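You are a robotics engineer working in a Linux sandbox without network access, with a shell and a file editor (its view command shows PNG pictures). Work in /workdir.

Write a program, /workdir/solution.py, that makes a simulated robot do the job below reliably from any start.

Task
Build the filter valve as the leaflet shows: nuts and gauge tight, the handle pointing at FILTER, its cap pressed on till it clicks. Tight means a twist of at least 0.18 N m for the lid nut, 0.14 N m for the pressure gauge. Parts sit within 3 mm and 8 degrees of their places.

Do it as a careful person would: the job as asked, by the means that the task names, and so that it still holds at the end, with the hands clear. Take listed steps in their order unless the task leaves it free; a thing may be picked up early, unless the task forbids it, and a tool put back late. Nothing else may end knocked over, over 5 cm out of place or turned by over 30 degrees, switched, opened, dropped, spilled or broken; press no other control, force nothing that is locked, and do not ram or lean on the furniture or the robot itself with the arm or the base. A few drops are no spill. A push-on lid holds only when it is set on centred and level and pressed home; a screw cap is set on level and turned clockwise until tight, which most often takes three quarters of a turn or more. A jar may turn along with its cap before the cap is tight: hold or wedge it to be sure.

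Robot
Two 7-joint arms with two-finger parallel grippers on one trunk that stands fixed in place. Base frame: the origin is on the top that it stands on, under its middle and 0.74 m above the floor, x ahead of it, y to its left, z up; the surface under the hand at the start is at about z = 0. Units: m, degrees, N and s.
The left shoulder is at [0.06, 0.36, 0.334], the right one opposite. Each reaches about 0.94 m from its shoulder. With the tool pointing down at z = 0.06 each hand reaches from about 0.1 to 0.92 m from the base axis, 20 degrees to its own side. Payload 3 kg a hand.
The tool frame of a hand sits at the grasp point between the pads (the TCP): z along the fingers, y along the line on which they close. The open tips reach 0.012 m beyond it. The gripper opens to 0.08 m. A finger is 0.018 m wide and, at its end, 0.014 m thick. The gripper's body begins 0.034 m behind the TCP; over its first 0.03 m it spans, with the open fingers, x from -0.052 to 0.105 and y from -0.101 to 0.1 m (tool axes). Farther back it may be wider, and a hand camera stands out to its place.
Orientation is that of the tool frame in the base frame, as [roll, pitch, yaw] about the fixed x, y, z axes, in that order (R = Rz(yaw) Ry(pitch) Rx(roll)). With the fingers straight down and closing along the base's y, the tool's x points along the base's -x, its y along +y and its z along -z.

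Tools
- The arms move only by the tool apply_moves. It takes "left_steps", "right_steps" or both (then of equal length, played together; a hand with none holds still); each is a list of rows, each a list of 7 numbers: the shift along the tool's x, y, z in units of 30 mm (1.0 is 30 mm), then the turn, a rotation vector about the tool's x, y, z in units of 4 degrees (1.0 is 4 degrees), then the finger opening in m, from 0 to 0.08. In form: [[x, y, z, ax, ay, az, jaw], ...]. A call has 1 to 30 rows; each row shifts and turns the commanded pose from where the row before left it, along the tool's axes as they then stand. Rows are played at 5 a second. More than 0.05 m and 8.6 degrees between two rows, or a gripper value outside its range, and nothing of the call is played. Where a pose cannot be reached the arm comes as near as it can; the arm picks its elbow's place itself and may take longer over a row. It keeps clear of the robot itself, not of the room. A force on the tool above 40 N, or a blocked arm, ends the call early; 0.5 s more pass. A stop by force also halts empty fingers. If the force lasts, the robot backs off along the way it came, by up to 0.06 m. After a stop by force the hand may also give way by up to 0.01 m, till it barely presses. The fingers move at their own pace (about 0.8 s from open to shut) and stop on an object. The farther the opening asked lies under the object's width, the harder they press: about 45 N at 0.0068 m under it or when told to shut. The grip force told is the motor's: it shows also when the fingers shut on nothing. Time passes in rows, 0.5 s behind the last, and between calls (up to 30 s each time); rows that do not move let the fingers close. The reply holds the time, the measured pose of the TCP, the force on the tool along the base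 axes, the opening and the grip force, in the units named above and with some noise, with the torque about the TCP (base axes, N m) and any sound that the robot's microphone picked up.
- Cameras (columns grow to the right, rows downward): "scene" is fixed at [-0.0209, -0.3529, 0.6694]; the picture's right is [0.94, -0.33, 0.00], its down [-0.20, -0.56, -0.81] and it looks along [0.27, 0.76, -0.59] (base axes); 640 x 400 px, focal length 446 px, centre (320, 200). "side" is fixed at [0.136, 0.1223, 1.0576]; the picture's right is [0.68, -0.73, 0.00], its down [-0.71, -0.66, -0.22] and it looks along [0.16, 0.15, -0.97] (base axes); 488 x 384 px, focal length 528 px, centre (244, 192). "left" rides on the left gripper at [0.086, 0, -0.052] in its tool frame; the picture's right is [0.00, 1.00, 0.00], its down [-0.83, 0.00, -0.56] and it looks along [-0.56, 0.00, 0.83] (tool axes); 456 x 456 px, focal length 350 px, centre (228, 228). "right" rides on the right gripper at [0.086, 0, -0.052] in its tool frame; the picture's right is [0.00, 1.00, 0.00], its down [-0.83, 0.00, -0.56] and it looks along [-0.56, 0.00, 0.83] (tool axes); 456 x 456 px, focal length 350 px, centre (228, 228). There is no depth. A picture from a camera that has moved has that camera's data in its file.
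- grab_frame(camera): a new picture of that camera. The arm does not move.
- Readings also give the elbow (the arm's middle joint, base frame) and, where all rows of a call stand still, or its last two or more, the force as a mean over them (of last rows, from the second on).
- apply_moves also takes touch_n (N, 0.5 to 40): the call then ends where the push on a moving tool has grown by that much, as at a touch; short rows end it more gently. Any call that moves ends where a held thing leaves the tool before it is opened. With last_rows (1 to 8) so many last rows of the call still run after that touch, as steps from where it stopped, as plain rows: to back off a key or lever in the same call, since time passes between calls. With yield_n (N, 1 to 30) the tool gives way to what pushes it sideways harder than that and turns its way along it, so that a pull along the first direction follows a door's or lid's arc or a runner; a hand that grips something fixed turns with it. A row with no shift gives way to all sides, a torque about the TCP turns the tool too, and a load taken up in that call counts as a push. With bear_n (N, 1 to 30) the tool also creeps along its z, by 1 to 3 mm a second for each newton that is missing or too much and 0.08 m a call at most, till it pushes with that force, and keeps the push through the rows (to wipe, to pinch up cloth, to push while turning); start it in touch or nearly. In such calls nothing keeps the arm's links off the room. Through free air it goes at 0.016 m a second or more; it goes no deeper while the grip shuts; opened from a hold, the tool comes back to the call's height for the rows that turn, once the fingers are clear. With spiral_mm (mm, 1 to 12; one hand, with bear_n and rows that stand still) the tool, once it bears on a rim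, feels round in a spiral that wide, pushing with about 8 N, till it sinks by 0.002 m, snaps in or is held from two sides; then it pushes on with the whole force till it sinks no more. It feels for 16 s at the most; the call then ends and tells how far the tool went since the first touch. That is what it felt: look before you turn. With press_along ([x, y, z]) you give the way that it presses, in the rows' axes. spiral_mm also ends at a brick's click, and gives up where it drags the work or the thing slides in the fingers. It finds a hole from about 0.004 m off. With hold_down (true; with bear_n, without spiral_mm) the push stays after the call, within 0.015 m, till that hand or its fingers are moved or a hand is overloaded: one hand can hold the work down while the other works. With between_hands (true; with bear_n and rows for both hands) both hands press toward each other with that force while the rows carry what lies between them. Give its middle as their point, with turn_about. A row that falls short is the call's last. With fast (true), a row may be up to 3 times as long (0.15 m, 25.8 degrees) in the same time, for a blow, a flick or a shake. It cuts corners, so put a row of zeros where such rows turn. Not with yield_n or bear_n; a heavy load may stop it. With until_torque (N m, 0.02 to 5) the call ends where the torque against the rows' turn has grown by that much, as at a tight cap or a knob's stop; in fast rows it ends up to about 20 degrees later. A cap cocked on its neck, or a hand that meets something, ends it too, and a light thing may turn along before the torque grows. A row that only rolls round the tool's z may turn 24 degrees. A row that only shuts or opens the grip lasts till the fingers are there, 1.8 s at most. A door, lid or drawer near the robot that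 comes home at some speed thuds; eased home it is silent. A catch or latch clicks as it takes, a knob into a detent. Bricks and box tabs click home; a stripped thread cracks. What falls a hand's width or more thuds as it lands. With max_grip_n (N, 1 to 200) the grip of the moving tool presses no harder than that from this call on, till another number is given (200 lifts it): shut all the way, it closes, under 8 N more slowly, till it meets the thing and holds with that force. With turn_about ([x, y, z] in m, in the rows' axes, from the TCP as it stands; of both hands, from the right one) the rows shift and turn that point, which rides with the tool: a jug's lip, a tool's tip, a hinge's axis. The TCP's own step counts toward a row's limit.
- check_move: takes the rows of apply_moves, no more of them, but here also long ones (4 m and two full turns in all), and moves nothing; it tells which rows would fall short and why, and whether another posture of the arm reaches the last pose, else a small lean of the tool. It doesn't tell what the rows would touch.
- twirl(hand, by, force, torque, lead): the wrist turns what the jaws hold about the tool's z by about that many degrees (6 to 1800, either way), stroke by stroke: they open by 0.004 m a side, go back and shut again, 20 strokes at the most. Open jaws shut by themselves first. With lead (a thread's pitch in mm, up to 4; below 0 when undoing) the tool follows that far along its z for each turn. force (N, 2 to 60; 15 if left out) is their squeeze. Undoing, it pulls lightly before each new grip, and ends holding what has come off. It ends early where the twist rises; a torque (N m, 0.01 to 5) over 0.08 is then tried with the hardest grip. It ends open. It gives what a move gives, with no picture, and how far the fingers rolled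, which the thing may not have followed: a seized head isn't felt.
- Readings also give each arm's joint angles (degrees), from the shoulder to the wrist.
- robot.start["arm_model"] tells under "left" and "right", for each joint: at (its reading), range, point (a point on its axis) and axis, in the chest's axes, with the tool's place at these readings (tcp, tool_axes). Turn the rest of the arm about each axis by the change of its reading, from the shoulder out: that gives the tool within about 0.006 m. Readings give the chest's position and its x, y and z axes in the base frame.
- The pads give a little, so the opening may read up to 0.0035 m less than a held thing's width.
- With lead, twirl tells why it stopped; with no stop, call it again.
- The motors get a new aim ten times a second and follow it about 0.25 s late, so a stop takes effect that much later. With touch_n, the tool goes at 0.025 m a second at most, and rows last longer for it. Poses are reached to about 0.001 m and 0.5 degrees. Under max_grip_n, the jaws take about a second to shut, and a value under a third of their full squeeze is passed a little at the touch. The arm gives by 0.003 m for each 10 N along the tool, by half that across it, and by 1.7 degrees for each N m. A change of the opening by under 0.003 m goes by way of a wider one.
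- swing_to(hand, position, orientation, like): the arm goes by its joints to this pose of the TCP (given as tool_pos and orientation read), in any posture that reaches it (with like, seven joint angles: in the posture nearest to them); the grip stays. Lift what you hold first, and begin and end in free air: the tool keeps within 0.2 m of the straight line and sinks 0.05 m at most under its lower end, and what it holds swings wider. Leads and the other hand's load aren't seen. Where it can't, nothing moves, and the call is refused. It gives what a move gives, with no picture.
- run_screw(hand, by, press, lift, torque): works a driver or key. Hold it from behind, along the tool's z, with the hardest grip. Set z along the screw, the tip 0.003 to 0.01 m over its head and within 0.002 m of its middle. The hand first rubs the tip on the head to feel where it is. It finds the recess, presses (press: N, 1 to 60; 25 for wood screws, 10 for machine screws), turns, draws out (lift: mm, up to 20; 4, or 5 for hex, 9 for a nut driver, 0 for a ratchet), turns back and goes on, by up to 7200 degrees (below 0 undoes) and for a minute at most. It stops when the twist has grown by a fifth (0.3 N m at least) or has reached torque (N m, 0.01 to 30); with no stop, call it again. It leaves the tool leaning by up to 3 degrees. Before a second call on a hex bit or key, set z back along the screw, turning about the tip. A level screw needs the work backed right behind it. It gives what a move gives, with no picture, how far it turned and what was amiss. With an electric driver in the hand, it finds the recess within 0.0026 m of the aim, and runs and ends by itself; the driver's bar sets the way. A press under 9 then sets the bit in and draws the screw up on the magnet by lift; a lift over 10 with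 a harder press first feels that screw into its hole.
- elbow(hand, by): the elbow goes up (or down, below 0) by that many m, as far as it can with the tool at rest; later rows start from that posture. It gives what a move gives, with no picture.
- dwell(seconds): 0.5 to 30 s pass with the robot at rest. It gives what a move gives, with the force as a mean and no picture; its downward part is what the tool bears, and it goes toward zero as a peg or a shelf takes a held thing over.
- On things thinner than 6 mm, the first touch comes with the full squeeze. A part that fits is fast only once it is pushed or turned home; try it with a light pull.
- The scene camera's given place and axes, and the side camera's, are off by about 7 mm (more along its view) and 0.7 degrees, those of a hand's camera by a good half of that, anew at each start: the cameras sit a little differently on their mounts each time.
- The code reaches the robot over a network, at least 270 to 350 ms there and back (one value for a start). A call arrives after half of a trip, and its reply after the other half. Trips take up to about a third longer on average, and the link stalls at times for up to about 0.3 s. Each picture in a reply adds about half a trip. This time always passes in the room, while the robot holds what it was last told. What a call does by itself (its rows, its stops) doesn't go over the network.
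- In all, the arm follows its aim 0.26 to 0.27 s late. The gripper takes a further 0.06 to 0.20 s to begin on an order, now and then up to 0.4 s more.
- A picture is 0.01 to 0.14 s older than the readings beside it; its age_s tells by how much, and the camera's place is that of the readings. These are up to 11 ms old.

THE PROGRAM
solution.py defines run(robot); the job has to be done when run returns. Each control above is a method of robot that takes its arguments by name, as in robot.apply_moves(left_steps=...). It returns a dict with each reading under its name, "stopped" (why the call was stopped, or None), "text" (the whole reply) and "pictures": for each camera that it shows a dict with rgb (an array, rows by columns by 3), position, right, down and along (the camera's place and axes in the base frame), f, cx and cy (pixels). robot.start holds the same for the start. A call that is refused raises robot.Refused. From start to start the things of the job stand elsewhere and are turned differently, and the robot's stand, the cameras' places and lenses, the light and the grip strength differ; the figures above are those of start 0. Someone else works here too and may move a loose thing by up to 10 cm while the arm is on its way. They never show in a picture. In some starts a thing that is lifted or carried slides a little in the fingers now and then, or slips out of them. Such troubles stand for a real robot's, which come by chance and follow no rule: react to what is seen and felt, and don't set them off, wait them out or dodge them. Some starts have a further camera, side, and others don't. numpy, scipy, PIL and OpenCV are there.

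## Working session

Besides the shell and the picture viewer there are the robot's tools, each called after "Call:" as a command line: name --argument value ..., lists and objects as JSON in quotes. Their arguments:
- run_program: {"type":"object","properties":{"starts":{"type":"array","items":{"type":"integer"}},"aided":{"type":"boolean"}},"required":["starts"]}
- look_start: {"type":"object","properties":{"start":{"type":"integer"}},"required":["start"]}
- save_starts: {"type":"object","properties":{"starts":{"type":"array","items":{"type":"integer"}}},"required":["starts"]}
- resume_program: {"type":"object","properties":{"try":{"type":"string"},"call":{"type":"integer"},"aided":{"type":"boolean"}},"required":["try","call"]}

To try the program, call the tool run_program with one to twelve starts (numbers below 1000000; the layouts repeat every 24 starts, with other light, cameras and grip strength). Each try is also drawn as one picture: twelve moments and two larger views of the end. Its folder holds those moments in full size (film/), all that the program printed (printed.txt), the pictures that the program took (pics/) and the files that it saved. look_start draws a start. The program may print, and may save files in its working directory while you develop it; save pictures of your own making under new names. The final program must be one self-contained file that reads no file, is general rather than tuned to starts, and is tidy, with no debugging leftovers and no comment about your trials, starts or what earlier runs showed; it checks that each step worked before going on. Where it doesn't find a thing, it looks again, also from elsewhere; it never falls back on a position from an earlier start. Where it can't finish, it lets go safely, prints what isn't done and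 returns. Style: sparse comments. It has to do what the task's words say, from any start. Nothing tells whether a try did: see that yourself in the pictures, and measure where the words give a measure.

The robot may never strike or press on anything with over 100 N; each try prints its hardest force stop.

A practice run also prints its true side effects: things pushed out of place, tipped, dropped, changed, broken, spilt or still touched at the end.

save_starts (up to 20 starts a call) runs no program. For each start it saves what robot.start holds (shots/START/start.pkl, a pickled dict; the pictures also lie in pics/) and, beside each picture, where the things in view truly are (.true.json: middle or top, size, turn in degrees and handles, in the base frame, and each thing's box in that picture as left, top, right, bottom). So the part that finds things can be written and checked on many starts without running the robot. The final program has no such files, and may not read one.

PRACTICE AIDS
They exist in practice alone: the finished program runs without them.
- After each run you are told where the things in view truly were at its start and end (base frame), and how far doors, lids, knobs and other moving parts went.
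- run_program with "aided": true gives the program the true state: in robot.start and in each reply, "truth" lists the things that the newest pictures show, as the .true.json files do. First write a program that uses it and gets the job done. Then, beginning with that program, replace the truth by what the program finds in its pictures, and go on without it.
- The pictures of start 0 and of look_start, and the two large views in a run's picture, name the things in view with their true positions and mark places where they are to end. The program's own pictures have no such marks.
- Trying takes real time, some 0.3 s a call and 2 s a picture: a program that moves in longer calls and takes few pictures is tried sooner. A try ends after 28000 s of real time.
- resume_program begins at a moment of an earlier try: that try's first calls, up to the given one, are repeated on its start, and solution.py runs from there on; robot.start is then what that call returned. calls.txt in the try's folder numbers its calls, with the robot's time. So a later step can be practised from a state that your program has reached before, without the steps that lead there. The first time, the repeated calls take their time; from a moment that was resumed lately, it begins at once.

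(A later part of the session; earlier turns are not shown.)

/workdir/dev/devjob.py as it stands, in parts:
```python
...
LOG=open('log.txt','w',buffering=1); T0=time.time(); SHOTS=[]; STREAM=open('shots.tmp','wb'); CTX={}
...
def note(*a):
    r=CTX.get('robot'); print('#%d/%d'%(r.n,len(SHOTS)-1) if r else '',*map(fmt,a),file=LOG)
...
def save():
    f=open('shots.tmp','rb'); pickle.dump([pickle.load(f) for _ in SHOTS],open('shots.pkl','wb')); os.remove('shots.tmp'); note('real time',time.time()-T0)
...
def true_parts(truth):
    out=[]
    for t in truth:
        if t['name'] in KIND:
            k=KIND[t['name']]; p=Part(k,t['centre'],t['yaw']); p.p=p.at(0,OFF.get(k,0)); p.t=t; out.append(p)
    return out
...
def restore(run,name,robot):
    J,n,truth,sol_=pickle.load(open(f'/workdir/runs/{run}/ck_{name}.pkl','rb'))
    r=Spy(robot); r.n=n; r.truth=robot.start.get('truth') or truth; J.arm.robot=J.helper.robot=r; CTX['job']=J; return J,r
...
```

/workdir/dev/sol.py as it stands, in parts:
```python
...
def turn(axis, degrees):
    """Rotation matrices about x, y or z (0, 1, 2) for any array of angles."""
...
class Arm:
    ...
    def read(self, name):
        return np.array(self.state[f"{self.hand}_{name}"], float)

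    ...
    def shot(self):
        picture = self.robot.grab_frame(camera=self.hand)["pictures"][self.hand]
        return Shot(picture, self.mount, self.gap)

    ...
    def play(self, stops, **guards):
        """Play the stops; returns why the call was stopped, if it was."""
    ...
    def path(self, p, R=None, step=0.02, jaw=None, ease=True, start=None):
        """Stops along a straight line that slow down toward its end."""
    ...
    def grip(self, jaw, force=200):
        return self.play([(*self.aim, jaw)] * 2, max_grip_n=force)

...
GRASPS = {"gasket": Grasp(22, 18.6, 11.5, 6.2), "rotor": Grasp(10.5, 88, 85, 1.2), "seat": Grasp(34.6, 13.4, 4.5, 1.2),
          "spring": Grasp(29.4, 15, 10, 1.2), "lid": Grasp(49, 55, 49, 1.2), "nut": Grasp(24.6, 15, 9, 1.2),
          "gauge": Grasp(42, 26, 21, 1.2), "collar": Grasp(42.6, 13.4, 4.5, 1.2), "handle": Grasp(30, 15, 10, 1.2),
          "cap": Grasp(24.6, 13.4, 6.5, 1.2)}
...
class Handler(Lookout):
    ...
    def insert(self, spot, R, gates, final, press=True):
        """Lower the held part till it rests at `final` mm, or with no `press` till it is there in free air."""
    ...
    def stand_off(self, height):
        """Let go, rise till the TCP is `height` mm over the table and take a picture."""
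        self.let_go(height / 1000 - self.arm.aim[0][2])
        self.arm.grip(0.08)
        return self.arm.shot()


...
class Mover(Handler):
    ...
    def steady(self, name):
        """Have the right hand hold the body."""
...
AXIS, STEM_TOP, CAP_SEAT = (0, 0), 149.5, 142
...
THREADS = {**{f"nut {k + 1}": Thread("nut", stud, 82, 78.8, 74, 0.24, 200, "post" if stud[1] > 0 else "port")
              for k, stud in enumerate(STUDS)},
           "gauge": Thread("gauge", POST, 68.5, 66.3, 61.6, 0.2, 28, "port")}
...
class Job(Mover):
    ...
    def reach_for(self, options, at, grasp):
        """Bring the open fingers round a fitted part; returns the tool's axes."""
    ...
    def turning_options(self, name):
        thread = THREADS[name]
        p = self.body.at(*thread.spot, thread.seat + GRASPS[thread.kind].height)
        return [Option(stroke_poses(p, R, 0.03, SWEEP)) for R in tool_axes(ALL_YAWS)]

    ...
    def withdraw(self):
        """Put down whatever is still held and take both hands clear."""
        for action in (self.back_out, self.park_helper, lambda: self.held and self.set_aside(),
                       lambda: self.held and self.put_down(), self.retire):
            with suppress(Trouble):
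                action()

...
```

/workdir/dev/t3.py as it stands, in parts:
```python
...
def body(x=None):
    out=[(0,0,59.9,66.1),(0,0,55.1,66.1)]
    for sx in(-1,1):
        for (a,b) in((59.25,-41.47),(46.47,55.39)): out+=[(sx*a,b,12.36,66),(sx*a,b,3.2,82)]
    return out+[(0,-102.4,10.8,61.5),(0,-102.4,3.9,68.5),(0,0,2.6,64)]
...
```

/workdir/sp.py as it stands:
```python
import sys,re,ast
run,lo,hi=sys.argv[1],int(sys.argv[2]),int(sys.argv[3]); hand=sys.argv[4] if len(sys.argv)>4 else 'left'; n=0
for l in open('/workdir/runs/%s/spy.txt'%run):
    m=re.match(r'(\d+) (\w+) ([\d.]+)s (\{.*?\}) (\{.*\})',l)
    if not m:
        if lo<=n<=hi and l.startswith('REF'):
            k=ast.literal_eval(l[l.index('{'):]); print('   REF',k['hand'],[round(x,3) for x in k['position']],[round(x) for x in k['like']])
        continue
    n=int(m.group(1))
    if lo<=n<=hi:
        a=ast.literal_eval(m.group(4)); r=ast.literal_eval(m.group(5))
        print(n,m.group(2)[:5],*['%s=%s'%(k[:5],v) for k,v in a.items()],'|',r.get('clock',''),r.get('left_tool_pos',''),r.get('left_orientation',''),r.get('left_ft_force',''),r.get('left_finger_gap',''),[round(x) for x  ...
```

```bash
cd /workdir; cat src/60_job.py
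```

```text
# ---------------------------------------------------------------- moving and holding the body

# Where the right hand can hold the body: place and width (mm).
HOLDS = {"post": ((*POST, 50), 21.6), "port": ((0, 85, 31), 49)}
PARKED = np.array([-65.0, -15, 0, 124, 0, 71, -45])
RETIRED = np.array([-25.0, -25, 0, 135, 0, 70, -45])


class Mover(Handler):
    def __init__(self, robot):
        super().__init__(robot)
        self.steadied, self.poor_places = None, []
        # Rolled any farther, the right forearm would stand in the left hand's way.
        self.helper.kin.limits[4, 1] = 90

    def reach(self, places, arm=None):
        return np.linalg.norm((places - (arm or self.arm).kin.shoulder)[..., :2], axis=-1)

    def retire(self):
        """Take the empty left hand up and out of the right one's way."""
        if not self.held and abs(self.arm.q - RETIRED).max() > 10:
            self.arm.travel(RETIRED)

    def park_helper(self):
        helper = self.helper
        if self.steadied:
            self.retire()
            helper.grip(min(helper.gap + PLAY, 0.08))
            self.steadied, helper.aim = None, helper.pose
            helper.draw_back(0.06)
        if abs(helper.q - PARKED).max() > 25 and not helper.travel(PARKED):
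            raise Trouble("the right arm cannot be parked")

    def body_grips(self):
        """Tool poses in the body's frame that grip it, each with its width (mm), and the lifts that they allow."""
        lifts = (0.008, 0.026, 0.04)
        if "rotor" not in self.fitted:
            return [(0.0575 * unit(side) + [0, 0, 0.066], tool_axes(side + way), 5)
                    for side in (0, 90, 180, 270) for way in (90, -90)], lifts
        if "lid" not in self.fitted:
            return ([(0.085 * unit(side) + [0, 0, 0.031], tool_axes(side, 28), 49) for side in (0, 90, 180)]
                    + [(np.array([*POST, 58]) / 1000, tool_axes(270), 21.6)]), (0.0,)
        nuts = sum(kind == "nut" and at[2] < 77 for kind, at in self.fitted.values())
        yaws = (90, 270) if "handle" in self.fitted else ALL_YAWS[::2]
        return ([(np.array([0, 0, 0.119]), R, 49) for R in tool_axes(yaws)],
                lifts if nuts > 2 else (0.0, *lifts[1:]) if nuts == 2 else (0.0,))

    def body_way(self, place, spin, lifts):
        """Poses of the body along a clear arc round the arm's stand, or None."""
        body, base, foot = self.body, self.arm.kin.shoulder * [1, 1, 0], self.body.shape.footprint
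        length = np.linalg.norm(place - body.p)
        share = np.linspace(0, 1, int(max(length / 0.013, abs(spin) / 7)) + 2)
        bearings = heading(body.p - base) + share * wrap(heading(place - base) - heading(body.p - base))
        axes = turn(2, body.yaw + share * spin)
        for lift in lifts:
            for bow in (0.0, 0.12 * length, 0.2 * length):
                radii = np.interp(share, [0, 1], [self.reach(body.p), self.reach(place)]) - bow * np.sin(np.pi * share)
                middles = base + radii[:, None] * unit(bearings) + [0, 0, lift]
                gaps = self.room.clearance(middles[:, None] + foot @ axes.transpose(0, 2, 1), [body], 0.01)
                if gaps.min() > min(0.007, gaps[0].min() - 0.001) and radii.min() > min(0.27, radii[0] - 0.001):
                    return list(zip(middles, axes))
        return None

    def body_ways(self, places, yaws, lifts):
        """Clear ways with their costs, region by region, to the roomiest and nearest of the given poses."""
        body = self.body
        axes = turn(2, yaws).transpose(0, 2, 1)
        outline = places[:, None] + body.shape.footprint @ axes
        room = self.room.clearance(outline + [0, 0, 0.004], [body], 0.05).min(1)
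        # The palm sweeps round each stud and the gauge post.
        palm = np.vstack([[x / 1000, y / 1000, 0.122] + 0.105 * unit(ALL_YAWS[::4]) for x, y in STUDS + [POST]])
        above = self.room.clearance(places[:, None] + palm @ axes, self.room.parts).min(1)
        cost = (3 * np.clip(1 - room / 0.05, 0, 1) ** 2 + np.clip(1 - above / 0.03, 0, 2) ** 2 + 3 * (above < 0.004)
                + 2 * np.linalg.norm(places - body.p, axis=1) + abs(wrap(yaws - body.yaw)) / 400)
        if self.hemmed in self.loose():
            cost += 6 * np.clip(1 - np.linalg.norm(outline - self.hemmed.middle + [0.06, 0, 0], axis=2).min(1) / 0.17, 0, 1)
        order = np.array([k for k in np.argsort(cost) if room[k] > 0.01], int)
        while len(order):
            near, ways = np.linalg.norm(places[order] - places[order[0]], axis=1) < 0.07, []
            for k in order[near][:40]:
                short = wrap(yaws[k] - body.yaw)
                for spin in [short] + [short - 360 * np.sign(short)] * int(abs(short) > 120):
                    way = len(ways) < 6 and self.body_way(places[k], spin, lifts)
                    if way:
                        ways.append((way, cost[k] + 10 * way[0][0][2]))
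            order = order[~near]
            yield ways

    def move_body(self, places, yaws):
        """Carry or slide the body to one of the given poses."""
        arm, body = self.arm, self.body
        self.park_helper()
        grips, lifts = self.body_grips()
        for ways in self.body_ways(places, yaws, lifts):
            options = []
            for way, cost in ways:
                onward = [way[int(k)] for k in np.linspace(0, len(way) - 1, 6).round()]
                options += [Option(descent(body.p + body.R @ at, body.R @ axes, 0.05) + [(p + R @ at, R @ axes) for p, R in onward],
                                   cost + (width < 49), (way, at, axes, width)) for at, axes, width in grips]
            with suppress(OutOfReach):
                way, at, axes, width = arm.approach(options, grips[0][2] / 1000 + PLAY, skip=[body]).detail
                break
        else:
            raise OutOfReach("there is no way to move the body")
        arm.grip(0.08)
        self.measure_body(arm.shot())
        p, R = body.p + body.R @ at, body.R @ axes
        arm.move(p - 0.03 * R[:, 2], R, jaw=width / 1000 + PLAY + 0.004)
        if arm.line(p, step=0.005, touch_n=5):
            raise BodyMoved("the fingers met something")
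        arm.grip(0.0)
        note("gripped the body", arm.gap * 1000, "goal", way[-1][0], heading(way[-1][1][:, 0]))
        if abs(arm.gap * 1000 - width) > 3.5:
            raise BodyMoved("the fingers did not close on the body as they should")
        self.carry(body, -axes.T @ at, axes.T, width)
        arm.move(p + [0, 0, way[0][0][2]], step=0.006)
        if arm.play([(p + R @ at, R @ axes, 0.0) for p, R in way + way[-1:]]):
            raise Trouble("the valve was stopped on its way")
        self.put_down()
        arm.grip(0.08)
        self.measure_body(arm.shot())

    def free_places(self, nearest):
        places = self.room.grid[::2, ::2].reshape(-1, 3)
        usable = (self.reach(places) > nearest) & (self.reach(places) < 0.6) & (places[:, 0] > 0.18)
        for poor in self.poor_places:
            usable &= np.linalg.norm(places - poor, axis=1) > 0.04
        return places[usable]

    def shift_body(self, nearest=0.35):
        """Set the body on a roomier place, close by unless it can be carried by its lid."""
        self.poor_places.append(self.body.p)
        places, turns = self.free_places(nearest), (0, -25, 25, -50, 50)
        places = places[np.linalg.norm(places - self.body.p, axis=1) < (0.6 if "collar" in self.fitted else 0.22)]
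        self.move_body(np.repeat(places, len(turns), 0), self.body.yaw + np.tile(turns, len(places)))

    def present(self, name):
        """Set the body where both arms reach it, with the named hold toward the right one."""
        helper, body, at = self.helper, self.body, HOLDS[name][0]

        def suits(places, yaws, slack):
            toward = helper.kin.shoulder - places
            askew = wrap(yaws + heading(at) - np.degrees(np.arctan2(toward[..., 1], toward[..., 0])))
            return ((abs(askew) < 16 + 400 * slack) & (self.reach(places) > 0.39 - slack)
                    & (abs(self.reach(places, helper) - 0.575) < 0.135 + slack))

        if not suits(body.p, body.yaw, 0.015):
            places = self.free_places(0.36)
            places, yaws = np.repeat(places, 24, 0), np.tile(np.arange(0, 360, 15), len(places))
            self.move_body(*(a[suits(places, yaws, 0.0)] for a in (places, yaws)))

    def steady(self, name):
        """Have the right hand hold the body."""
        if self.steadied == name:
            return
        self.park_helper()
        self.present(name)
        helper, body, (at, width) = self.helper, self.body, HOLDS[name]
        self.retire()
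        options = [Option(descent(body.at(*at), tool_axes(body.yaw + heading(at), lean), 0.06), abs(lean - 28) / 10)
                   for lean in (10, 16, 20, 24, 28, 32, 36)]
        p, R = helper.approach(options, (width + 16) / 1000).poses[1]
        helper.grip((width + 16) / 1000)
        self.steadied = name
        helper.move(p - 0.03 * R[:, 2])
        if helper.line(p, step=0.005, touch_n=5):
            raise BodyMoved("the right hand met something")
        helper.grip(0.0, 25)
        note("steadied", helper.gap * 1000, helper.read("ft_force"), helper.q)
        if abs(helper.gap * 1000 - width) > 3.5:
            raise BodyMoved("the right hand did not close on the body as it should")


# ---------------------------------------------------------------- the job

AXIS, STEM_TOP, CAP_SEAT = (0, 0), 149.5, 142
# name: kind, heights at which it has to enter, height where the hand leaves it, height where it ends (mm)
STACK = {"gasket": ("gasket", [66], 44, 44), "rotor": ("rotor", [66], 49, 49),
         "lower seat": ("seat", [STEM_TOP - 5], 108, 73), "spring": ("spring", [STEM_TOP - 5], 108, 81),
         "upper seat": ("seat", [STEM_TOP - 5], 108, 100), "lid": ("lid", [104, 76], 60, 60),
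         "collar": ("collar", [STEM_TOP - 5], 116, 116), "handle": ("handle", [STEM_TOP - 5], 124, 124)}
# Heights (mm) of the stud's top, of the part set on and of the part home; its torque (N m) and squeeze (N);
# where the body is held meanwhile.
Thread = namedtuple("Thread", "kind spot top rest seat torque squeeze hold")
THREADS = {**{f"nut {k + 1}": Thread("nut", stud, 82, 78.8, 74, 0.24, 200, "post" if stud[1] > 0 else "port")
              for k, stud in enumerate(STUDS)},
           "gauge": Thread("gauge", POST, 68.5, 66.3, 61.6, 0.2, 28, "port")}
NUTS = [name for name, thread in THREADS.items() if thread.kind == "nut"]
PITCH, SWEEP, TRIES = 1.25, 90, 8


class Job(Mover):
    goal = None

    def begin(self):
        for arm in (self.arm, self.helper):
            p = arm.aim[0]
            arm.move([min(p[0], 0.5), p[1], max(p[2], 0.36)], step=0.04, ease=False, jaw=0.08)
        self.park_helper()
        self.survey()

    def place_body(self):
        """Shift the empty body if it stands too near the arm, or hems in a part that is needed before the lid."""
        for _ in range(3):
            near = [part for part in self.loose("seat") + self.loose("spring") if np.linalg.norm(part.p - self.body.p) < 0.2]
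            self.hemmed = next((part for part in near if not self.arm.plans(*self.grasps(part), skip=[part])), None)
            if self.hemmed or self.reach(self.body.p) < 0.29:
                with suppress(OutOfReach):
                    self.shift_body(0.33)

    def stack(self, name):
        """Fit a part on the valve's axis; returns how far it is turned from the body."""
        (kind, gates, left_at, ends_at), shot = STACK[name], None
        if name not in self.fitted:
            self.goal = name, kind, (*AXIS, ends_at)
            R = self.bring(kind, AXIS, 1000 * self.body.shape.height, left_at)
            self.insert(AXIS, R, gates, left_at, left_at == ends_at)
            self.record(*self.goal)
            shot = self.stand_off(1000 * self.body.shape.height + 25)
        return self.confirm(name, shot)[1]

    def reach_for(self, options, at, grasp):
        """Bring the open fingers round a fitted part; returns the tool's axes."""
        arm, opening = self.arm, grasp.width / 1000 + PLAY
        R = arm.approach(options, opening).poses[0][1]
        arm.grip(0.08)
        self.measure_body(arm.shot())
        p = self.body.at(*at[:2], at[2] + grasp.height)
        arm.move(p + [0, 0, 0.025], jaw=opening)
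        if arm.line(p - (arm.pose[0] - arm.aim[0]) * [1, 1, 0], step=0.005, touch_n=5):
            raise Trouble("the fingers met something")
        return R

    def fit_handle(self):
        """Fit the handle and turn it till it points at FILTER."""
        arm, grasp, at = self.arm, GRASPS["handle"], (*AXIS, STACK["handle"][3])
        for _ in range(3):
            twist = self.stack("handle")
            if abs(twist) < 3.5:
                return
            options = [Option(descent(self.body.at(z=at[2] + grasp.height), R, 0.04))
                       for R in tool_axes(self.body.yaw + twist + np.array([90, 270]))]
            R = self.reach_for(options, at, grasp)
            arm.grip(0.0)
            arm.play([(arm.aim[0], axes, 0.0) for axes in turn(2, np.linspace(0, -twist, 8)) @ R])
            self.let_go(0.04)
        raise Trouble("the handle does not point at FILTER")

    def holds_fast(self):
        """Whether the held part resists a light pull."""
        arm, (p, R) = self.arm, self.arm.aim
        for lift in (0.003, 0.006):
            arm.play([(p + [0, 0, lift], R, 0.0)] * 4)
            if arm.read("ft_force")[2] < -3:
                arm.line(p, step=0.002, ease=False, touch_n=8)
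                return True
        return False

    def turning_options(self, name):
        thread = THREADS[name]
        p = self.body.at(*thread.spot, thread.seat + GRASPS[thread.kind].height)
        return [Option(stroke_poses(p, R, 0.03, SWEEP)) for R in tool_axes(ALL_YAWS)]

    def turn_till(self, stops, torque, squeeze):
        stopped = self.arm.play(stops, until_torque=torque, max_grip_n=squeeze)
        note("  turned", len(stops), torque, self.arm.read("ft_force"), self.arm.read("moment"), self.arm.gap * 1000, str(stopped))
        if stopped and "torque" not in stopped:
            raise Trouble("the turning hand was stopped")
        return bool(stopped)

    def strokes(self, thread, R, count):
        """Screw the part down by quarter turns with a new grip for each; tells whether it met resistance."""
        grasp, p, stops = GRASPS[thread.kind], self.arm.aim[0], []
        opening = grasp.width / 1000 + 0.008
        for stroke in range(1, count + 1):
            poses = [(p, R @ turn(2, angle)) for angle in np.linspace(0, SWEEP, 5)]
            p = np.r_[p[:2], max(p[2] - PITCH * SWEEP / 360e3, (thread.seat + grasp.height) / 1000)]
            stops += [(*pose, 0.0) for pose in poses + poses[-1:]]
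            # The torque stop needs a call that ends with a forward stroke.
            if stroke % 3 and stroke < count:
                stops += [(*pose, opening) for pose in poses[::-1] + [(p, R)]]
            elif self.turn_till(stops, 0.1, thread.squeeze):
                return True
            else:
                self.regrip(thread, p, R)
                stops = []
        return False

    def regrip(self, thread, p, R):
        """Open, and turn back to the start of a stroke."""
        angle, opening = rotvec(R.T @ self.arm.aim[1])[2], GRASPS[thread.kind].width / 1000 + 0.008
        back = [(self.arm.aim[0], axes, opening) for axes in self.arm.aim[1] @ turn(2, np.linspace(0, -angle, int(abs(angle) / 23) + 2))]
        if self.arm.play(back + [(p, R, opening)] * 2):
            raise Trouble("the fingers met something")

    def start_thread(self, name):
        """Set a nut or the gauge on its stud and screw it most of the way down."""
        thread = THREADS[name]
        kind, spot, grasp = thread.kind, thread.spot, GRASPS[thread.kind]
        if name in self.fitted:
            height = self.confirm(name, leeway=6)[0]
            R = self.reach_for(self.turning_options(name), (*spot, height), grasp)
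        else:
            self.goal = name, kind, (*spot, thread.rest)
            R, height = self.bring(kind, spot, thread.top, thread.seat, SWEEP), thread.rest
            try:
                self.insert(spot, R, [thread.top], height)
            except Trouble:
                if not self.holds_fast():
                    raise
            self.record(*self.goal)
            self.empty_hand()
            R = tool_axes(heading(self.arm.aim[1][:, 0]))
            self.regrip(thread, self.body.at(*spot, height + grasp.height), R)
        self.strokes(thread, R, int(max(height - thread.seat - 0.9, 0) / PITCH * 360 / SWEEP))
        self.record(name, kind, (*spot, thread.seat + 1))
        height = self.confirm(name, self.stand_off(STEM_TOP - 15), 5.5)[0]
        self.record(name, kind, (*spot, max(height, thread.seat)))
        if height > thread.rest - 1.8:
            raise Trouble(f"the {kind} has not run down its thread")

    def start_if_handy(self, name):
        """Start a nut now if the hand has room to turn it; if not, it waits till the body has been moved."""
        plans = self.arm.plans(self.turning_options(name), 0.036)
        if plans and plans[0][0] < 4:
            self.start_thread(name)

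    def wring(self, thread, p, R):
        """Turn on in small steps; tells whether the twist at rest has twice been over the thread's torque."""
        arm, twists = self.arm, []
        arm.grip(0.0, thread.squeeze)
        for axes in R @ turn(2, np.arange(5, SWEEP + 1, 5)):
            if arm.play([(p, axes, 0.0)]):
                raise Trouble("the turning hand was stopped")
            twists.append(arm.read("moment")[2])
            if sum(twist > thread.torque for twist in twists) == 2:
                break
        note("wrung", np.array(twists).round(2))
        return sum(twist > thread.torque for twist in twists) == 2

    def tighten(self, name):
        """Turn a nut or the gauge home with the body held."""
        thread = THREADS[name]
        if name not in self.fitted:
            self.park_helper()
            self.present(thread.hold)
            self.start_thread(name)
        self.steady(thread.hold)
        R = self.reach_for(self.turning_options(name), self.fitted[name][1], GRASPS[thread.kind])
        p = np.r_[self.arm.aim[0][:2], (thread.seat + GRASPS[thread.kind].height) / 1000]
        for _ in range(4):
            if not self.strokes(thread, R, 18):
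                raise Trouble(f"the {thread.kind} turns without coming tight")
            self.regrip(thread, p, R)
            if self.wring(thread, p, R):
                break
            self.regrip(thread, p, R)
        else:
            raise Trouble(f"the {thread.kind} does not come tight")
        self.record(name, thread.kind, (*thread.spot, thread.seat))
        self.confirm(name, self.stand_off(STEM_TOP - 15))

    def press_cap(self):
        arm, shot = self.arm, None
        if "cap" not in self.fitted:
            R = self.bring("cap", AXIS, STEM_TOP, CAP_SEAT)
            arm.heard = False
            self.lower(AXIS, R, [STEM_TOP], CAP_SEAT, True)
            if not arm.heard:
                self.check_hold(arm.shot())
                if self.foot_height() < STEM_TOP - 1:
                    arm.line(arm.aim[0] - [0, 0, 0.014], step=0.001, ease=False, touch_n=24)
            note("cap", arm.heard, self.foot_height())
            if not arm.heard and not self.holds_fast():
                raise Trouble("the cap did not click")
            self.record("cap", "cap", (*AXIS, CAP_SEAT))
            shot = self.stand_off(STEM_TOP + 40)
        self.confirm("cap", shot)

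    # ------------------------------------------------------------ running the steps

    def back_out(self):
        """After a mishap: draw the hand clear, and notice whether the part is still in it."""
        arm, part = self.arm, self.held
        arm.aim = arm.pose
        arm.play([(*arm.aim, 0.0 if part else min(arm.gap + PLAY, 0.08))] * 3)
        p, R = arm.aim
        if part and arm.gap * 1000 < 0.6 * self.width:
            self.last_seen[part.kind] = [p]
            if part is self.body:
                part.p, part.R = self.held_at(arm.aim).p * [1, 1, 0], turn(2, part.yaw)
                self.room.parts.append(part)
            elif self.goal and self.goal[1] == part.kind and np.linalg.norm((p - self.body.at(*self.goal[2]))[:2]) < 0.015:
                # It may have dropped into its place; the step looks whether it has.
                self.record(*self.goal)
            self.empty_hand()
        elif part and part is self.body:
            return self.put_down()
        near = self.body and np.linalg.norm((p - self.body.p)[:2]) < 0.13
        clear = (self.body.shape.height if near else 0.05) + 0.025 + (self.hold[0][2] if self.held else 0.012)
        if p[2] < clear:
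            arm.line(p - min(clear - p[2], 0.14) * R[:, 2], step=0.005)
        if not self.held:
            arm.grip(0.08)

    def recover(self, trouble, attempt):
        """Get back to where a step can be tried again, in another way if that can be done."""
        self.arm.tried.append(self.arm.target)
        if isinstance(trouble, Misplaced):
            self.room.parts.remove(trouble.part)
            self.last_seen[trouble.part.kind] = [trouble.part.p]
        elif isinstance(trouble, BodyMoved):
            self.last_seen["body"] = []
        self.back_out()
        self.park_helper()
        if self.body is None:
            return
        cramped = isinstance(trouble, OutOfReach) and (attempt or not self.held)
        if self.held and (attempt % 2 or isinstance(trouble, (BodyMoved, OutOfReach))):
            self.set_aside()
        self.find_missing()
        if cramped:
            self.shift_body()

    def attempt(self, step, *names):
        trouble, self.arm.tried, self.goal = None, [], None
        for attempt in range(TRIES):
            try:
                if trouble:
                    self.recover(trouble, attempt - 1)
                return step(*names)
            except Missing:
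                raise
            except Trouble as new:
                note("TROUBLE", step.__name__, *names, str(new))
                trouble = new
        raise trouble

    def withdraw(self):
        """Put down whatever is still held and take both hands clear."""
        for action in (self.back_out, self.park_helper, lambda: self.held and self.set_aside(),
                       lambda: self.held and self.put_down(), self.retire):
            with suppress(Trouble):
                action()

    def steps(self):
        return ([("finding the parts", self.begin), ("placing the body", self.place_body)]
                + [(name, self.stack, name) for name in list(STACK)[:6]]
                + [(name, self.start_if_handy, name) for name in NUTS]
                + [(f"tightening {name}", self.tighten, name) for name in NUTS[::-1]]
                + [("gauge", self.start_thread, "gauge"), ("tightening the gauge", self.tighten, "gauge"),
                   ("letting go of the body", self.park_helper), ("collar", self.stack, "collar"),
                   ("handle", self.fit_handle), ("cap", self.press_cap)])


def run(robot):
    job = Job(robot)
    steps = job.steps()
    try:
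        while steps:
            job.attempt(*steps[0][1:])
            del steps[0]
        print("The filter valve is built.")
    except Trouble as trouble:
        print(f"Stopped because {trouble}. Not done: {', '.join(step[0] for step in steps)}.")
    finally:
        job.withdraw()


def note(*things):
    pass
```

```bash
cd /workdir; python sp.py 032_start98 652 668 | cut -c1-330; grep -a -n "^#65\|^#66\|^#67" runs/032_start98/log.txt | cut -c1-220
```

```text
652 swing hand=left | 1377.7 [0.5544, 0.32, 0.4019] [-162.0, 34.9, 171.0] [-0.8, -0.7, -0.1] 0.08 [-12, -25, 12, 143, 48, 39, -47] 
653 swing hand=left | 1379.8 [0.5227, 0.2284, 0.3603] [-140.0, 37.0, -150.8] [0.0, 0.7, 0.1] 0.08 [2, -24, 23, 150, 95, 8, -48] 
654 swing hand=left | 1382.0 [0.3502, 0.2288, 0.2548] [-153.4, 24.5, -126.6] [-0.2, -0.1, 0.4] 0.08 [18, -23, 32, 158, 140, -25, -48] 
655 swing hand=left | 1384.1 [0.1397, 0.1336, 0.073] [-179.9, 0.2, -165.0] [-0.8, -0.2, 0.2] 0.08 [37, 14, 44, 156, 145, -17, -51] 
656 check left_=1 |      [] 
657 apply left_=2 max_g=200 | 1385.7 [0.1401, 0.1337, 0.0729] [-179.9, 0.1, -164.9] [0.3, -0.2, -0.8] 0.08 [36, 14, 45, 156, 145, -17, -51] 
658 grab_ camer=left |      [] 
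659 apply left_=5 | 1388.1 [0.1405, 0.1339, 0.0421] [-179.9, 0.1, -164.9] [0.3, -0.3, 0.4] 0.0548 [56, 17, 28, 157, 133, -11, -36] 
660 apply left_=12 touch=5 | 1391.4 [0.1403, 0.1347, 0.0124] [180.0, 0.1, -164.9] [1.5, 0.1, 2.8] 0.0548 [78, 21, 8, 156, 132, -4, -32] 
661 apply left_=2 max_g=200 | 1392.6 [0.1403, 0.1348, 0.0125] [180.0, 0.1, -164.9] [0.1, 0.2, 1.2] 0.0417 [78, 21, 8, 156, 132, -4, -32] stopped in row 1 (left hand): the force on the tool passed its limit at 40 N (the readings
662 grab_ camer=left |      [] 
663 apply left_=10 | 1396.0 [0.14, 0.1345, 0.0724] [180.0, 0.0, -164.9] [-0.5, 0.5, -0.2] 0.0417 [34, 14, 48, 157, 142, -17, -47] 
664 swing hand=left | 1400.3 [0.2994, 0.0303, 0.2955] [-168.4, 40.2, 168.0] [0.1, -0.9, -1.5] 0.0417 [42, -15, 34, 148, 123, -26, -71] 
   REF left [0.369, -0.015, 0.304] [40, -14, 24, 150, 83, -5, -73]
665 swing hand=left | 1402.1 [0.3451, 0.0039, 0.3061] [-174.4, 45.0, 148.0] [0.6, 0.2, 1.0] 0.0417 [37, -15, 32, 148, 108, -15, -76] 
666 swing hand=left | 1403.8 [0.3694, -0.015, 0.3039] [176.8, 44.2, 125.4] [1.6, -0.6, -0.1] 0.0417 [38, -14, 26, 150, 85, -5, -75] 
667 swing hand=left | 1405.8 [0.3736, -0.0012, 0.2558] [169.2, 26.6, 89.4] [-0.3, 1.4, 0.1] 0.0417 [40, -12, 13, 153, 42, 14, -74] 
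668 swing hand=left | 1407.9 [0.36, 0.1031, 0.1854] [179.9, 0.2, 65.4] [0.4, 0.0, -0.7] 0.0417 [37, -11, 4, 156, 2, 35, -75] 
11:#65/14   down 79.0 79.3 [0.3 0.1] [-0.5 0.2 0.1] False
12:#66/14   down 71.0 71.2 [-0.2 -0.3] [-0.2 0.4 -1.1] False
13:#67/14   down 69.0 69.0 [0.5 0] [-0.4 0.3 -0.5] False
242:#651/81 TRUE body [360.1 102.9] 149.0 | gasket [-1.0 -1.0] z44-61 y144 t0; rotor [-1.0 -1.0] z49-150 y-180 t0; seat [-1.0 -1.0] z100-108 y130 t0; seat [-1.0 -1.0] z73-81 y79 t0; spring [-2.0 -1.0] z81-100 y-101 t0; l
243:#651/81 ===== 19 collar 1374.9
244:#658/82 located collar [0.14 0.134 0] 0 0.799 moved [0.0983 0.29] 0
245:#661/82    >> stops so far 1, the hardest at 40 N
246:#661/82 gripped collar True 41.7 [22.9] [0.1 0.2 1.2] tilt 0
247:#662/83 hold collar [-0.00444 -5.51e-16 12.4] seen -0.116 [-0 0 -0] 0.66
248:#663/83    >> stops so far 1, the hardest at 40 N
249:#664/83    >> stops so far 1, the hardest at 40 N
250:#664/83 refused swing_to it found no way there; nothing moved
251:#665/83    >> stops so far 1, the hardest at 40 N
252:#666/83    >> stops so far 1, the hardest at 40 N
253:#667/83    >> stops so far 1, the hardest at 40 N
254:#668/83    >> stops so far 1, the hardest at 40 N
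255:#670/83    >> stops so far 1, the hardest at 40 N
256:#671/84 slid collar 1.2 [0 0 -0] 0.566 0.66
257:#671/84 body [0.182 0.705] 0.0792 0.605
258:#672/84    >> stops so far 1, the hardest at 40 N
259:#672/84   down 157.5 157.3 [-0.5 0.3] [-0.5 0.4 -0.3] False
260:#673/84    >> stops so far 1, the hardest at 40 N
261:#673/84   down 149.5 148.9 [1.1 -0] [0 0.3 -0.2] False
262:#674/84    >> stops so far 1, the hardest at 40 N
263:#674/84   down 141.5 141.5 [-0.3 -0.2] [-0.6 0.3 1.1] False
264:#675/84    >> stops so far 1, the hardest at 40 N
265:#675/84   down 118.5 118.0 [-0 0.1] [0.5 0.1 -0.1] False
266:#676/84    >> stops so far 1, the hardest at 40 N
267:#676/84   down 111.0 116.2 [-0.6 -0.1] [0.3 0.4 0.3] True
268:#677/84    >> stops so far 1, the hardest at 40 N
269:#678/84    >> stops so far 1, the hardest at 40 N
270:#679/84    >> stops so far 1, the hardest at 40 N
```

```bash
cd /workdir; for d in runs/032_*; do echo == $d; grep -a " cap \|>>" $d/log.txt | cut -c1-170 | tail -8; done
```

```text
== runs/032_start100
#763/88 gripped cap True 22.8 [31.5] [-0.5 -0.4 0.6] tilt 0
#764/89 hold cap [-0.913 -0.0113 12.8] seen 0.244 [0 0 -0] 0.822
#776/90 slid cap 0.0502 [-0 0 -0] 0.922 0.822
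#781/91 slid cap 0.112 [0 0 -0] 0.873 0.822
#782/91    >> heard snap
#782/91 cap True 142.9
#786/92 seen cap at 142.5 for 142.0 0 0.386
#786/92 TRUE body [312.2 55.8] 150.0 | gasket [-0 1.0] z44-61 y-145 t0; rotor [-0 1.0] z49-150 y-1 t0; seat [-0 1.0] z73-81 y-66 t0; seat [0 -0] z100-108 y-49 t0; spring 
== runs/032_start102
#747/92 gripped cap True 23.4 [38.3] [-0.2 0.3 0.4] tilt 0
#748/93 hold cap [0.106 0.0113 13.0] seen 0.621 [0 0 0] 0.865
#757/94 slid cap -0.0751 [0 0 0] 0.728 0.865
#763/95 slid cap -0.0244 [-0 0 0] 0.768 0.865
#764/95    >> heard snap
#764/95 cap True 142.4
#768/96 seen cap at 142.5 for 142.0 0 0.749
#768/96 TRUE body [296.5 37.8] 165.0 | gasket [1.0 -0] z44-61 y143 t0; rotor [0 1.0] z49-150 y-1 t0; seat [0 1.0] z73-81 y-88 t0; seat [0 1.0] z100-108 y49 t0; spring [2.
== runs/032_start103
#732/93 gripped cap True 22.8 [39.2] [-0.2 -0.9 -0.4] tilt 0
#733/94 hold cap [0.443 -7.96e-16 13.0] seen 0.11 [-0 0 -0] 0.714
#745/95 slid cap 0.0913 [0 0 -0] 0.644 0.714
#752/96 slid cap 0.118 [-0 0 0] 0.679 0.714
#753/96    >> heard snap
#753/96 cap True 143.1
#757/97 seen cap at 143.3 for 142.0 2.84e-14 0.478
#757/97 TRUE body [360.1 102.9] 149.0 | gasket [-1.0 -1.0] z44-61 y72 t0; rotor [-1.0 0] z49-150 y-178 t0; seat [-1.0 0] z73-81 y-17 t0; seat [-1.0 0] z100-108 y2 t0; spr
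== runs/032_start107
#824/101 gripped cap True 23.0 [20.4] [0.2 -0.3 0.3] tilt 0
#825/102 hold cap [1.4 -0.0113 13.9] seen 0.183 [0 0 -0] 0.941
#833/103 slid cap 0.149 [-0 -0 0] 0.772 0.941
#839/104 slid cap 0.204 [0 -0 0] 0.756 0.941
#840/104    >> heard snap
#840/104 cap True 142.6
#844/105 seen cap at 143.0 for 142.0 0 0.74
#844/105 TRUE body [248.0 -6.4] 174.0 | gasket [-0 1.0] z44-61 y-73 t0; rotor [-0 1.0] z49-150 y-180 t0; seat [-0 1.0] z73-81 y-173 t0; seat [-0 1.0] z100-108 y-26 t0; sp
== runs/032_start108
#744/92 gripped cap True 23.7 [37.1] [-0.1 -0.2 -0.2] tilt 0
#745/93 hold cap [0.364 -0.0113 13.4] seen 0.229 [0 -0 0] 0.592
#753/94 slid cap 0.0762 [-0 -0 0] 0.664 0.592
#759/95 slid cap 0.2 [-0 0 -0] 0.67 0.592
#760/95    >> heard snap
#760/95 cap True 143.0
#764/96 seen cap at 142.5 for 142.0 0 0.54
#764/96 TRUE body [264.4 -200.8] -145.0 | gasket [-0 -1.0] z44-61 y144 t0; rotor [-0 -1.0] z49-150 y-180 t0; seat [-0 -1.0] z100-108 y-149 t0; seat [-0 -1.0] z73-81 y14 t
== runs/032_start109
#795/103 gripped cap True 23.4 [29.0] [-0.1 -0.3 0] tilt 0
#796/104 hold cap [-0.228 0.0113 13.1] seen 0.0461 [-0 0 0] 0.874
#806/105 slid cap 0.042 [-0 -0 0] 0.788 0.874
#811/106 slid cap 0.124 [-0 0 0] 0.713 0.874
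#812/106    >> heard snap
#812/106 cap True 142.0
#816/107 seen cap at 143.2 for 142.0 0 0.52
#816/107 TRUE body [424.3 214.3] 135.0 | gasket [1.0 -0] z44-61 y-144 t0; rotor [1.0 -0] z49-150 y-180 t0; seat [1.0 -0] z73-81 y173 t0; seat [1.0 -0] z100-108 y123 t0; s
== runs/032_start116
#754/94 gripped cap True 22.9 [26.9] [0.1 0.6 -0.4] tilt 0
#755/95 hold cap [-0.856 -7.96e-16 13.8] seen 0.0779 [0 0 0] 0.92
#762/96 slid cap 0.0804 [0 -0 -0] 0.759 0.92
#768/97 slid cap 0.132 [-0 -0 -0] 0.746 0.92
#769/97    >> heard snap
#769/97 cap True 142.8
#773/98 seen cap at 143.4 for 142.0 0 0.492
#773/98 TRUE body [410.1 181.9] 149.0 | gasket [-1.0 -1.0] z44-61 y0 t0; rotor [0 -0] z49-150 y-180 t0; seat [-1.0 -1.0] z100-108 y71 t0; seat [-1.0 -1.0] z73-81 y140 t0;
== runs/032_start96
#825/99 gripped cap True 23.5 [32.9] [0.5 0.3 -0.1] tilt 0
#826/100 hold cap [-0.88 -0.0113 13.1] seen 0.208 [0 0 -0] 0.676
#837/101 slid cap -0.042 [-0 0 -0] 0.695 0.676
#843/102 slid cap 0.102 [0 -0 -0] 0.747 0.676
#844/102    >> heard snap
#844/102 cap True 141.9
#848/103 seen cap at 142.5 for 142.0 2.84e-14 0.638
#848/103 TRUE body [359.2 71.8] 150.0 | gasket [0 -0] z44-61 y0 t0; rotor [0 -0] z49-150 y-179 t0; seat [0 -0] z100-108 y-77 t0; seat [0 -0] z73-81 y-136 t0; spring [-1.0
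== runs/032_start98
#795/102 seen cap at 142.2 for 142.0 2.84e-14 0.756
#795/102 TRUE body [248.0 -8.4] 174.0 | gasket [-1.0 -1.0] z44-61 y144 t0; rotor [-1.0 -1.0] z49-150 y-180 t0; seat [0 -0] z100-108 y130 t0; seat [0 -0] z73-81 y79 t0; sp
#796/102    >> stops so far 1, the hardest at 40 N
#797/102    >> stops so far 1, the hardest at 40 N
#798/102    >> stops so far 1, the hardest at 40 N
#799/102    >> stops so far 1, the hardest at 40 N
#800/102    >> stops so far 1, the hardest at 40 N
#801/102    >> stops so far 1, the hardest at 40 N
== runs/032_start99
#784/88 gripped cap True 23.9 [30.7] [-0.4 0.3 -0.1] tilt 0
#785/89 hold cap [-0.57 0.0113 13.3] seen 0.161 [0 -0 0] 0.832
#798/90 slid cap 0.228 [0 0 -0] 0.68 0.832
#804/91 slid cap 0.243 [-0 0 -0] 0.727 0.832
#805/91    >> heard snap
#805/91 cap True 141.1
#809/92 seen cap at 142.6 for 142.0 0 0.591
#809/92 TRUE body [314.1 53.9] 149.0 | gasket [0 -0] z44-61 y72 t0; rotor [0 -0] z49-150 y-179 t0; seat [0 -0] z100-108 y23 t0; seat [0 -0] z73-81 y-136 t0; spring [-1.0 
```

```bash
cd /workdir; grep -ah ">> heard" runs/032_*/log.txt | sed 's/.*heard//' | sort | uniq -c; grep -a "=====\|wrung" runs/032_start100/log.txt | cut -c1-120; tail -3 runs/032_start100/calls.txt | cut -c1-200; sed -n 655,668p runs/032_start100/calls.txt | cut -c1-160; cat ed.py
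```

```text
     10  snap
#0/-1 ===== 0 finding the parts 0
#50/11 ===== 1 placing the body 80.5
#50/11 ===== 2 gasket 80.5
#109/18 ===== 3 rotor 205.8
#161/23 ===== 4 lower seat 304.6
#189/27 ===== 5 spring 358.0
#214/31 ===== 6 upper seat 398.7
#261/36 ===== 7 lid 482.3
#288/40 ===== 8 nut 1 534.5
#327/44 ===== 9 nut 2 634.4
#368/48 ===== 10 nut 3 738.2
#406/52 ===== 11 nut 4 836.4
#445/56 ===== 12 tightening nut 4 938.1
#492/59 wrung [0.16 0.31 0.3]
#496/60 ===== 13 tightening nut 3 1049.3
#517/61 wrung [0.13 0.23 0.2 0.27 0.19 0.12 0.03 0.28]
#521/62 ===== 14 tightening nut 2 1096.4
#578/65 wrung [0.09 0.09 0.14 0.21 0.2 0.36 0.38]
#582/66 ===== 15 tightening nut 1 1223.6
#601/67 wrung [0.08 0.08 0.23 0.24 0.29 0.43]
#605/68 ===== 16 gauge 1267.4
#642/72 ===== 17 tightening the gauge 1363.8
#655/73 wrung [0.2 0.26 0.16 0.65]
#659/74 ===== 18 letting go of the body 1390.2
#667/74 ===== 19 collar 1409.1
#696/78 ===== 20 handle 1461.5
#754/87 ===== 21 cap 1571.1
788 1628.8 s apply_moves
789 1630.0 s apply_moves
790 1633.6 s swing_to
655 1384.4 s apply_moves
656 1385.9 s apply_moves
657 1388.6 s apply_moves
658 1390.2 s apply_moves
659 1390.5 s grab_frame
660 1393.0 s swing_to
661 1394.4 s apply_moves
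662 1397.3 s apply_moves
663 1400.2 s swing_to
664 1401.8 s swing_to
665 1404.1 s swing_to
666 1406.4 s swing_to
667 1409.1 s swing_to
668 1412.0 s swing_to
def sub(path,a,b,n=1):
    s=open(path).read(); assert s.count(a)>=1,(path,a); open(path,'w').write(s.replace(a,b) if n==0 else s.replace(a,b,n))
def between(path,a,b,new):
    s=open(path).read(); i=s.index(a); j=s.index(b,i); open(path,'w').write(s[:i]+new+s[j:])
P,V,F,A,L,H,J=['/workdir/src/'+n for n in('20_parts.py','30_vision.py','35_find.py','40_arm.py','50_look.py','55_hands.py','60_job.py')]
```

```bash
cd /workdir; cat > dev/retight.py <<'EOF'
from devjob import *
def yaw_of(J,r,thread):
    J.arm.shot(); T=true_parts(r.truth); b=[p for p in T if p.kind=='body']; 
    at=J.body.at(*thread.spot)
    c=[p for p in T if p.kind==thread.kind and np.linalg.norm((p.p-at)[:2])<.01]
    return (round(float(c[0].t['yaw']),1) if c else None, round(float(b[0].t['yaw']),1) if b else None)
def probe(J,r,name,limit,squeeze,step=2,way=1):
    thread=THREADS[name]; arm=J.arm
    J.steady(thread.hold)
    R=J.reach_for(J.turning_options(name),J.fitted[name][1],GRASPS[thread.kind])
    p=np.r_[arm.aim[0][:2],(thread.seat+GRASPS[thread.kind].height)/1000]
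    note(name,'before',str(yaw_of(J,r,thread)))
    arm.grip(0.0,squeeze)
    for a in np.arange(step,60,step):
        arm.play([(p,R@turn(2,way*a),0.0)])
        m=arm.read('moment')[2]
        note('  ',name,float(a),m,str(yaw_of(J,r,thread)))
        if abs(m)>limit: break
    J.stand_off(STEM_TOP-15)
    note(name,'after',str(yaw_of(J,r,thread)))
def go(robot):
    import traceback
    J,r=restore('032_start100','17',robot)
    try:
        probe(J,r,'nut 1',.5,200); probe(J,r,'nut 2',.5,200)
        probe(J,r,'gauge',1.6,200,1.5)
        probe(J,r,'nut 3',.5,200); probe(J,r,'nut 4',1.5,200)
    except Exception: print(traceback.format_exc(),file=LOG)
    finally:
        try: J.withdraw()
        finally: save()
EOF
cat > solution.py <<'EOF'
import sys,os; sys.path.insert(0,'/workdir/dev')
from retight import *
def run(robot):
    go(robot)
EOF
```

```text
(no output)
```

Call:
resume_program --try "032_start100" --call 659 --aided true

```text
start 100: the program ran to its end; ended at 1638 s after 217 calls; force stops 0; side effects: none; picture: runs/033_start100/film.png
truly, at the start (base frame, m): filter valve body middle [0.321, 0.62, 0.041], turned -90.0 degrees; spider gasket middle [0.223, 0.435, 0.009], turned -65.0 degrees; valve rotor middle [0.141, 0.167, 0.05], turned -65.0 degrees; spring seat middle [0.11, 0.635, 0.004], turned 134.0 degrees; spring seat middle [0.08, 0.506, 0.004], turned 60.0 degrees; valve spring middle [0.472, 0.532, 0.01], turned 173.0 degrees; valve lid middle [0.388, 0.237, 0.028], turned -11.0 degrees; thrust collar middle [0.253, 0.244, 0.004], turned 0.0 degrees; valve handle middle [0.446, 0.437, 0.009], turned 177.0 degrees; lid nut middle [0.329, 0.422, 0.008], turned -84.0 degrees; lid nut middle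 [0.326, 0.347, 0.008], turned -64.0 degrees; lid nut middle [0.326, 0.489, 0.008], turned 5.0 degrees; lid nut middle [0.381, 0.413, 0.008], turned -102.0 degrees; stem cap middle [0.164, 0.567, 0.006], turned -99.0 degrees; pressure gauge middle [0.404, 0.761, 0.015], turned 16.0 degrees; carton of backwash hose middle [0.605, 0.0, 0.04], turned -92.0 degrees
truly, at the end (base frame, m): filter valve body middle [0.305, 0.05, 0.041], turned -44.0 degrees; spider gasket middle [0.312, 0.056, 0.053], turned 171.0 degrees; valve rotor middle [0.313, 0.056, 0.099], turned -45.0 degrees; valve spring middle [0.314, 0.056, 0.09], turned -103.0 degrees; valve lid middle [0.315, 0.059, 0.088], turned -44.0 degrees; thrust collar middle [0.253, 0.244, 0.004], turned 0.0 degrees; valve handle middle [0.446, 0.437, 0.009], turned 177.0 degrees; lid nut middle [0.241, 0.068, 0.082], turned 176.0 degrees; lid nut middle [0.384, 0.063, 0.082], turned 41.0 degrees; lid nut middle [0.325, -0.014, 0.082], turned 41.0 degrees; lid nut middle [0.318, 0.128, 0.082], turned -175.0 degrees; stem cap middle [0.164, 0.567, 0.006], turned -99.0 degrees; pressure gauge middle [0.241, -0.016, 0.077], turned 92.0 degrees; filter valve leaflet middle [0.614, 0.45, 0.133], turned -90.0 degrees; blue brush ring middle [0.31, -0.7, 0.009], turned -46.0 degrees; yellow brush ring middle [0.21, -0.7, 0.009], turned -35.0 degrees
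```

```bash
cd /workdir; grep -av "body \[" runs/033_start100/log.txt | cut -c1-140
```

```text
#667/1 nut 1 before (-117.0, 150.0)
#670/2    nut 1 2.0 0.3 (-117.0, 150.0)
#672/3    nut 1 4.0 0.31 (-118.0, 150.0)
#674/4    nut 1 6.0 0.3 (-118.0, 149.0)
#676/5    nut 1 8.0 0.16 (-118.0, 149.0)
#678/6    nut 1 10.0 0.2 (-118.0, 150.0)
#680/7    nut 1 12.0 0.22 (-118.0, 149.0)
#682/8    nut 1 14.0 0.09 (-118.0, 149.0)
#684/9    nut 1 16.0 0.04 (-118.0, 149.0)
#686/10    nut 1 18.0 0.14 (-118.0, 150.0)
#688/11    nut 1 20.0 -0.06 (-118.0, 150.0)
#690/12    nut 1 22.0 0.05 (-118.0, 150.0)
#692/13    nut 1 24.0 -0.03 (-118.0, 150.0)
#694/14    nut 1 26.0 0.25 (-118.0, 149.0)
#696/15    nut 1 28.0 0.4 (-119.0, 149.0)
#698/16    nut 1 30.0 0.43 (-120.0, 149.0)
#700/17    nut 1 32.0 0.45 (-121.0, 149.0)
#702/18    nut 1 34.0 0.38 (-122.0, 149.0)
#704/19    nut 1 36.0 0.37 (-123.0, 149.0)
#706/20    nut 1 38.0 0.38 (-124.0, 149.0)
#708/21    nut 1 40.0 0.33 (-124.0, 149.0)
#710/22    nut 1 42.0 0.22 (-124.0, 149.0)
#712/23    nut 1 44.0 0.35 (-125.0, 149.0)
#714/24    nut 1 46.0 0.31 (-125.0, 149.0)
#716/25    nut 1 48.0 0.34 (-125.0, 149.0)
#718/26    nut 1 50.0 0.29 (-125.0, 149.0)
#720/27    nut 1 52.0 0.25 (-125.0, 149.0)
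#722/28    nut 1 54.0 0.05 (-125.0, 149.0)
#724/29    nut 1 56.0 0.21 (-125.0, 149.0)
#726/30    nut 1 58.0 0.2 (-125.0, 149.0)
#731/32 nut 1 after (-125.0, 150.0)
#740/34 nut 2 before (14.0, 150.0)
#743/35    nut 2 2.0 0.37 (13.0, 149.0)
#745/36    nut 2 4.0 0.5 (12.0, 149.0)
#747/37    nut 2 6.0 0.44 (10.0, 149.0)
#749/38    nut 2 8.0 0.52 (9.0, 149.0)
#754/40 nut 2 after (9.0, 150.0)
#761/42 gauge before (-74.0, 150.0)
#764/43    gauge 1.5 0.45 (-74.0, 149.0)
#766/44    gauge 3.0 0.43 (-74.0, 149.0)
#768/45    gauge 4.5 0.56 (-74.0, 149.0)
#770/46    gauge 6.0 0.68 (-74.0, 149.0)
#772/47    gauge 7.5 0.71 (-74.0, 149.0)
#774/48    gauge 9.0 0.81 (-74.0, 149.0)
#776/49    gauge 10.5 0.62 (-74.0, 149.0)
#778/50    gauge 12.0 0.59 (-74.0, 149.0)
#780/51    gauge 13.5 0.5 (-74.0, 149.0)
#782/52    gauge 15.0 0.46 (-74.0, 149.0)
#784/53    gauge 16.5 0.44 (-74.0, 149.0)
#786/54    gauge 18.0 0.4 (-74.0, 149.0)
#788/55    gauge 19.5 0.42 (-74.0, 149.0)
#790/56    gauge 21.0 0.47 (-74.0, 149.0)
#792/57    gauge 22.5 0.58 (-74.0, 149.0)
#794/58    gauge 24.0 0.66 (-74.0, 149.0)
#796/59    gauge 25.5 0.67 (-74.0, 149.0)
#798/60    gauge 27.0 0.81 (-74.0, 149.0)
#800/61    gauge 28.5 0.55 (-74.0, 149.0)
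#802/62    gauge 30.0 0.56 (-74.0, 149.0)
#804/63    gauge 31.5 0.57 (-74.0, 149.0)
#806/64    gauge 33.0 0.53 (-74.0, 149.0)
#808/65    gauge 34.5 0.32 (-74.0, 149.0)
#810/66    gauge 36.0 0.35 (-74.0, 149.0)
#812/67    gauge 37.5 0.39 (-74.0, 149.0)
#814/68    gauge 39.0 0.46 (-74.0, 149.0)
#816/69    gauge 40.5 0.51 (-74.0, 149.0)
#818/70    gauge 42.0 0.66 (-74.0, 149.0)
#820/71    gauge 43.5 0.74 (-74.0, 149.0)
#822/72    gauge 45.0 0.78 (-74.0, 149.0)
#824/73    gauge 46.5 0.66 (-74.0, 149.0)
#826/74    gauge 48.0 0.59 (-74.0, 149.0)
#828/75    gauge 49.5 0.48 (-74.0, 149.0)
#830/76    gauge 51.0 0.53 (-74.0, 149.0)
#832/77    gauge 52.5 0.47 (-74.0, 149.0)
#834/78    gauge 54.0 0.38 (-74.0, 149.0)
#836/79    gauge 55.5 0.48 (-74.0, 149.0)
#838/80    gauge 57.0 0.52 (-74.0, 149.0)
#840/81    gauge 58.5 0.55 (-74.0, 149.0)
#845/83 gauge after (-74.0, 150.0)
#865/84 gripped the body 50.0 goal [0.312 0.056 0.008] -45.0
Traceback (most recent call last):
  File "/workdir/dev/retight.py", line 27, in go
    probe(J,r,'nut 3',.5,200); probe(J,r,'nut 4',1.5,200)
    ~~~~~^^^^^^^^^^^^^^^^^^^^
  File "/workdir/dev/retight.py", line 9, in probe
    J.steady(thread.hold)
    ~~~~~~~~^^^^^^^^^^^^^
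  File "/workdir/dev/sol.py", line 1876, in steady
    p, R = helper.approach(options, (width + 16) / 1000).poses[1]
           ~~~~~~~~~~~~~~~^^^^^^^^^^^^^^^^^^^^^^^^^^^^^^
  File "/workdir/dev/sol.py", line 1126, in approach
    raise OutOfReach("no way for the arm to get there")
sol.OutOfReach: no way for the arm to get there

#876/85 real time 4288.8
```

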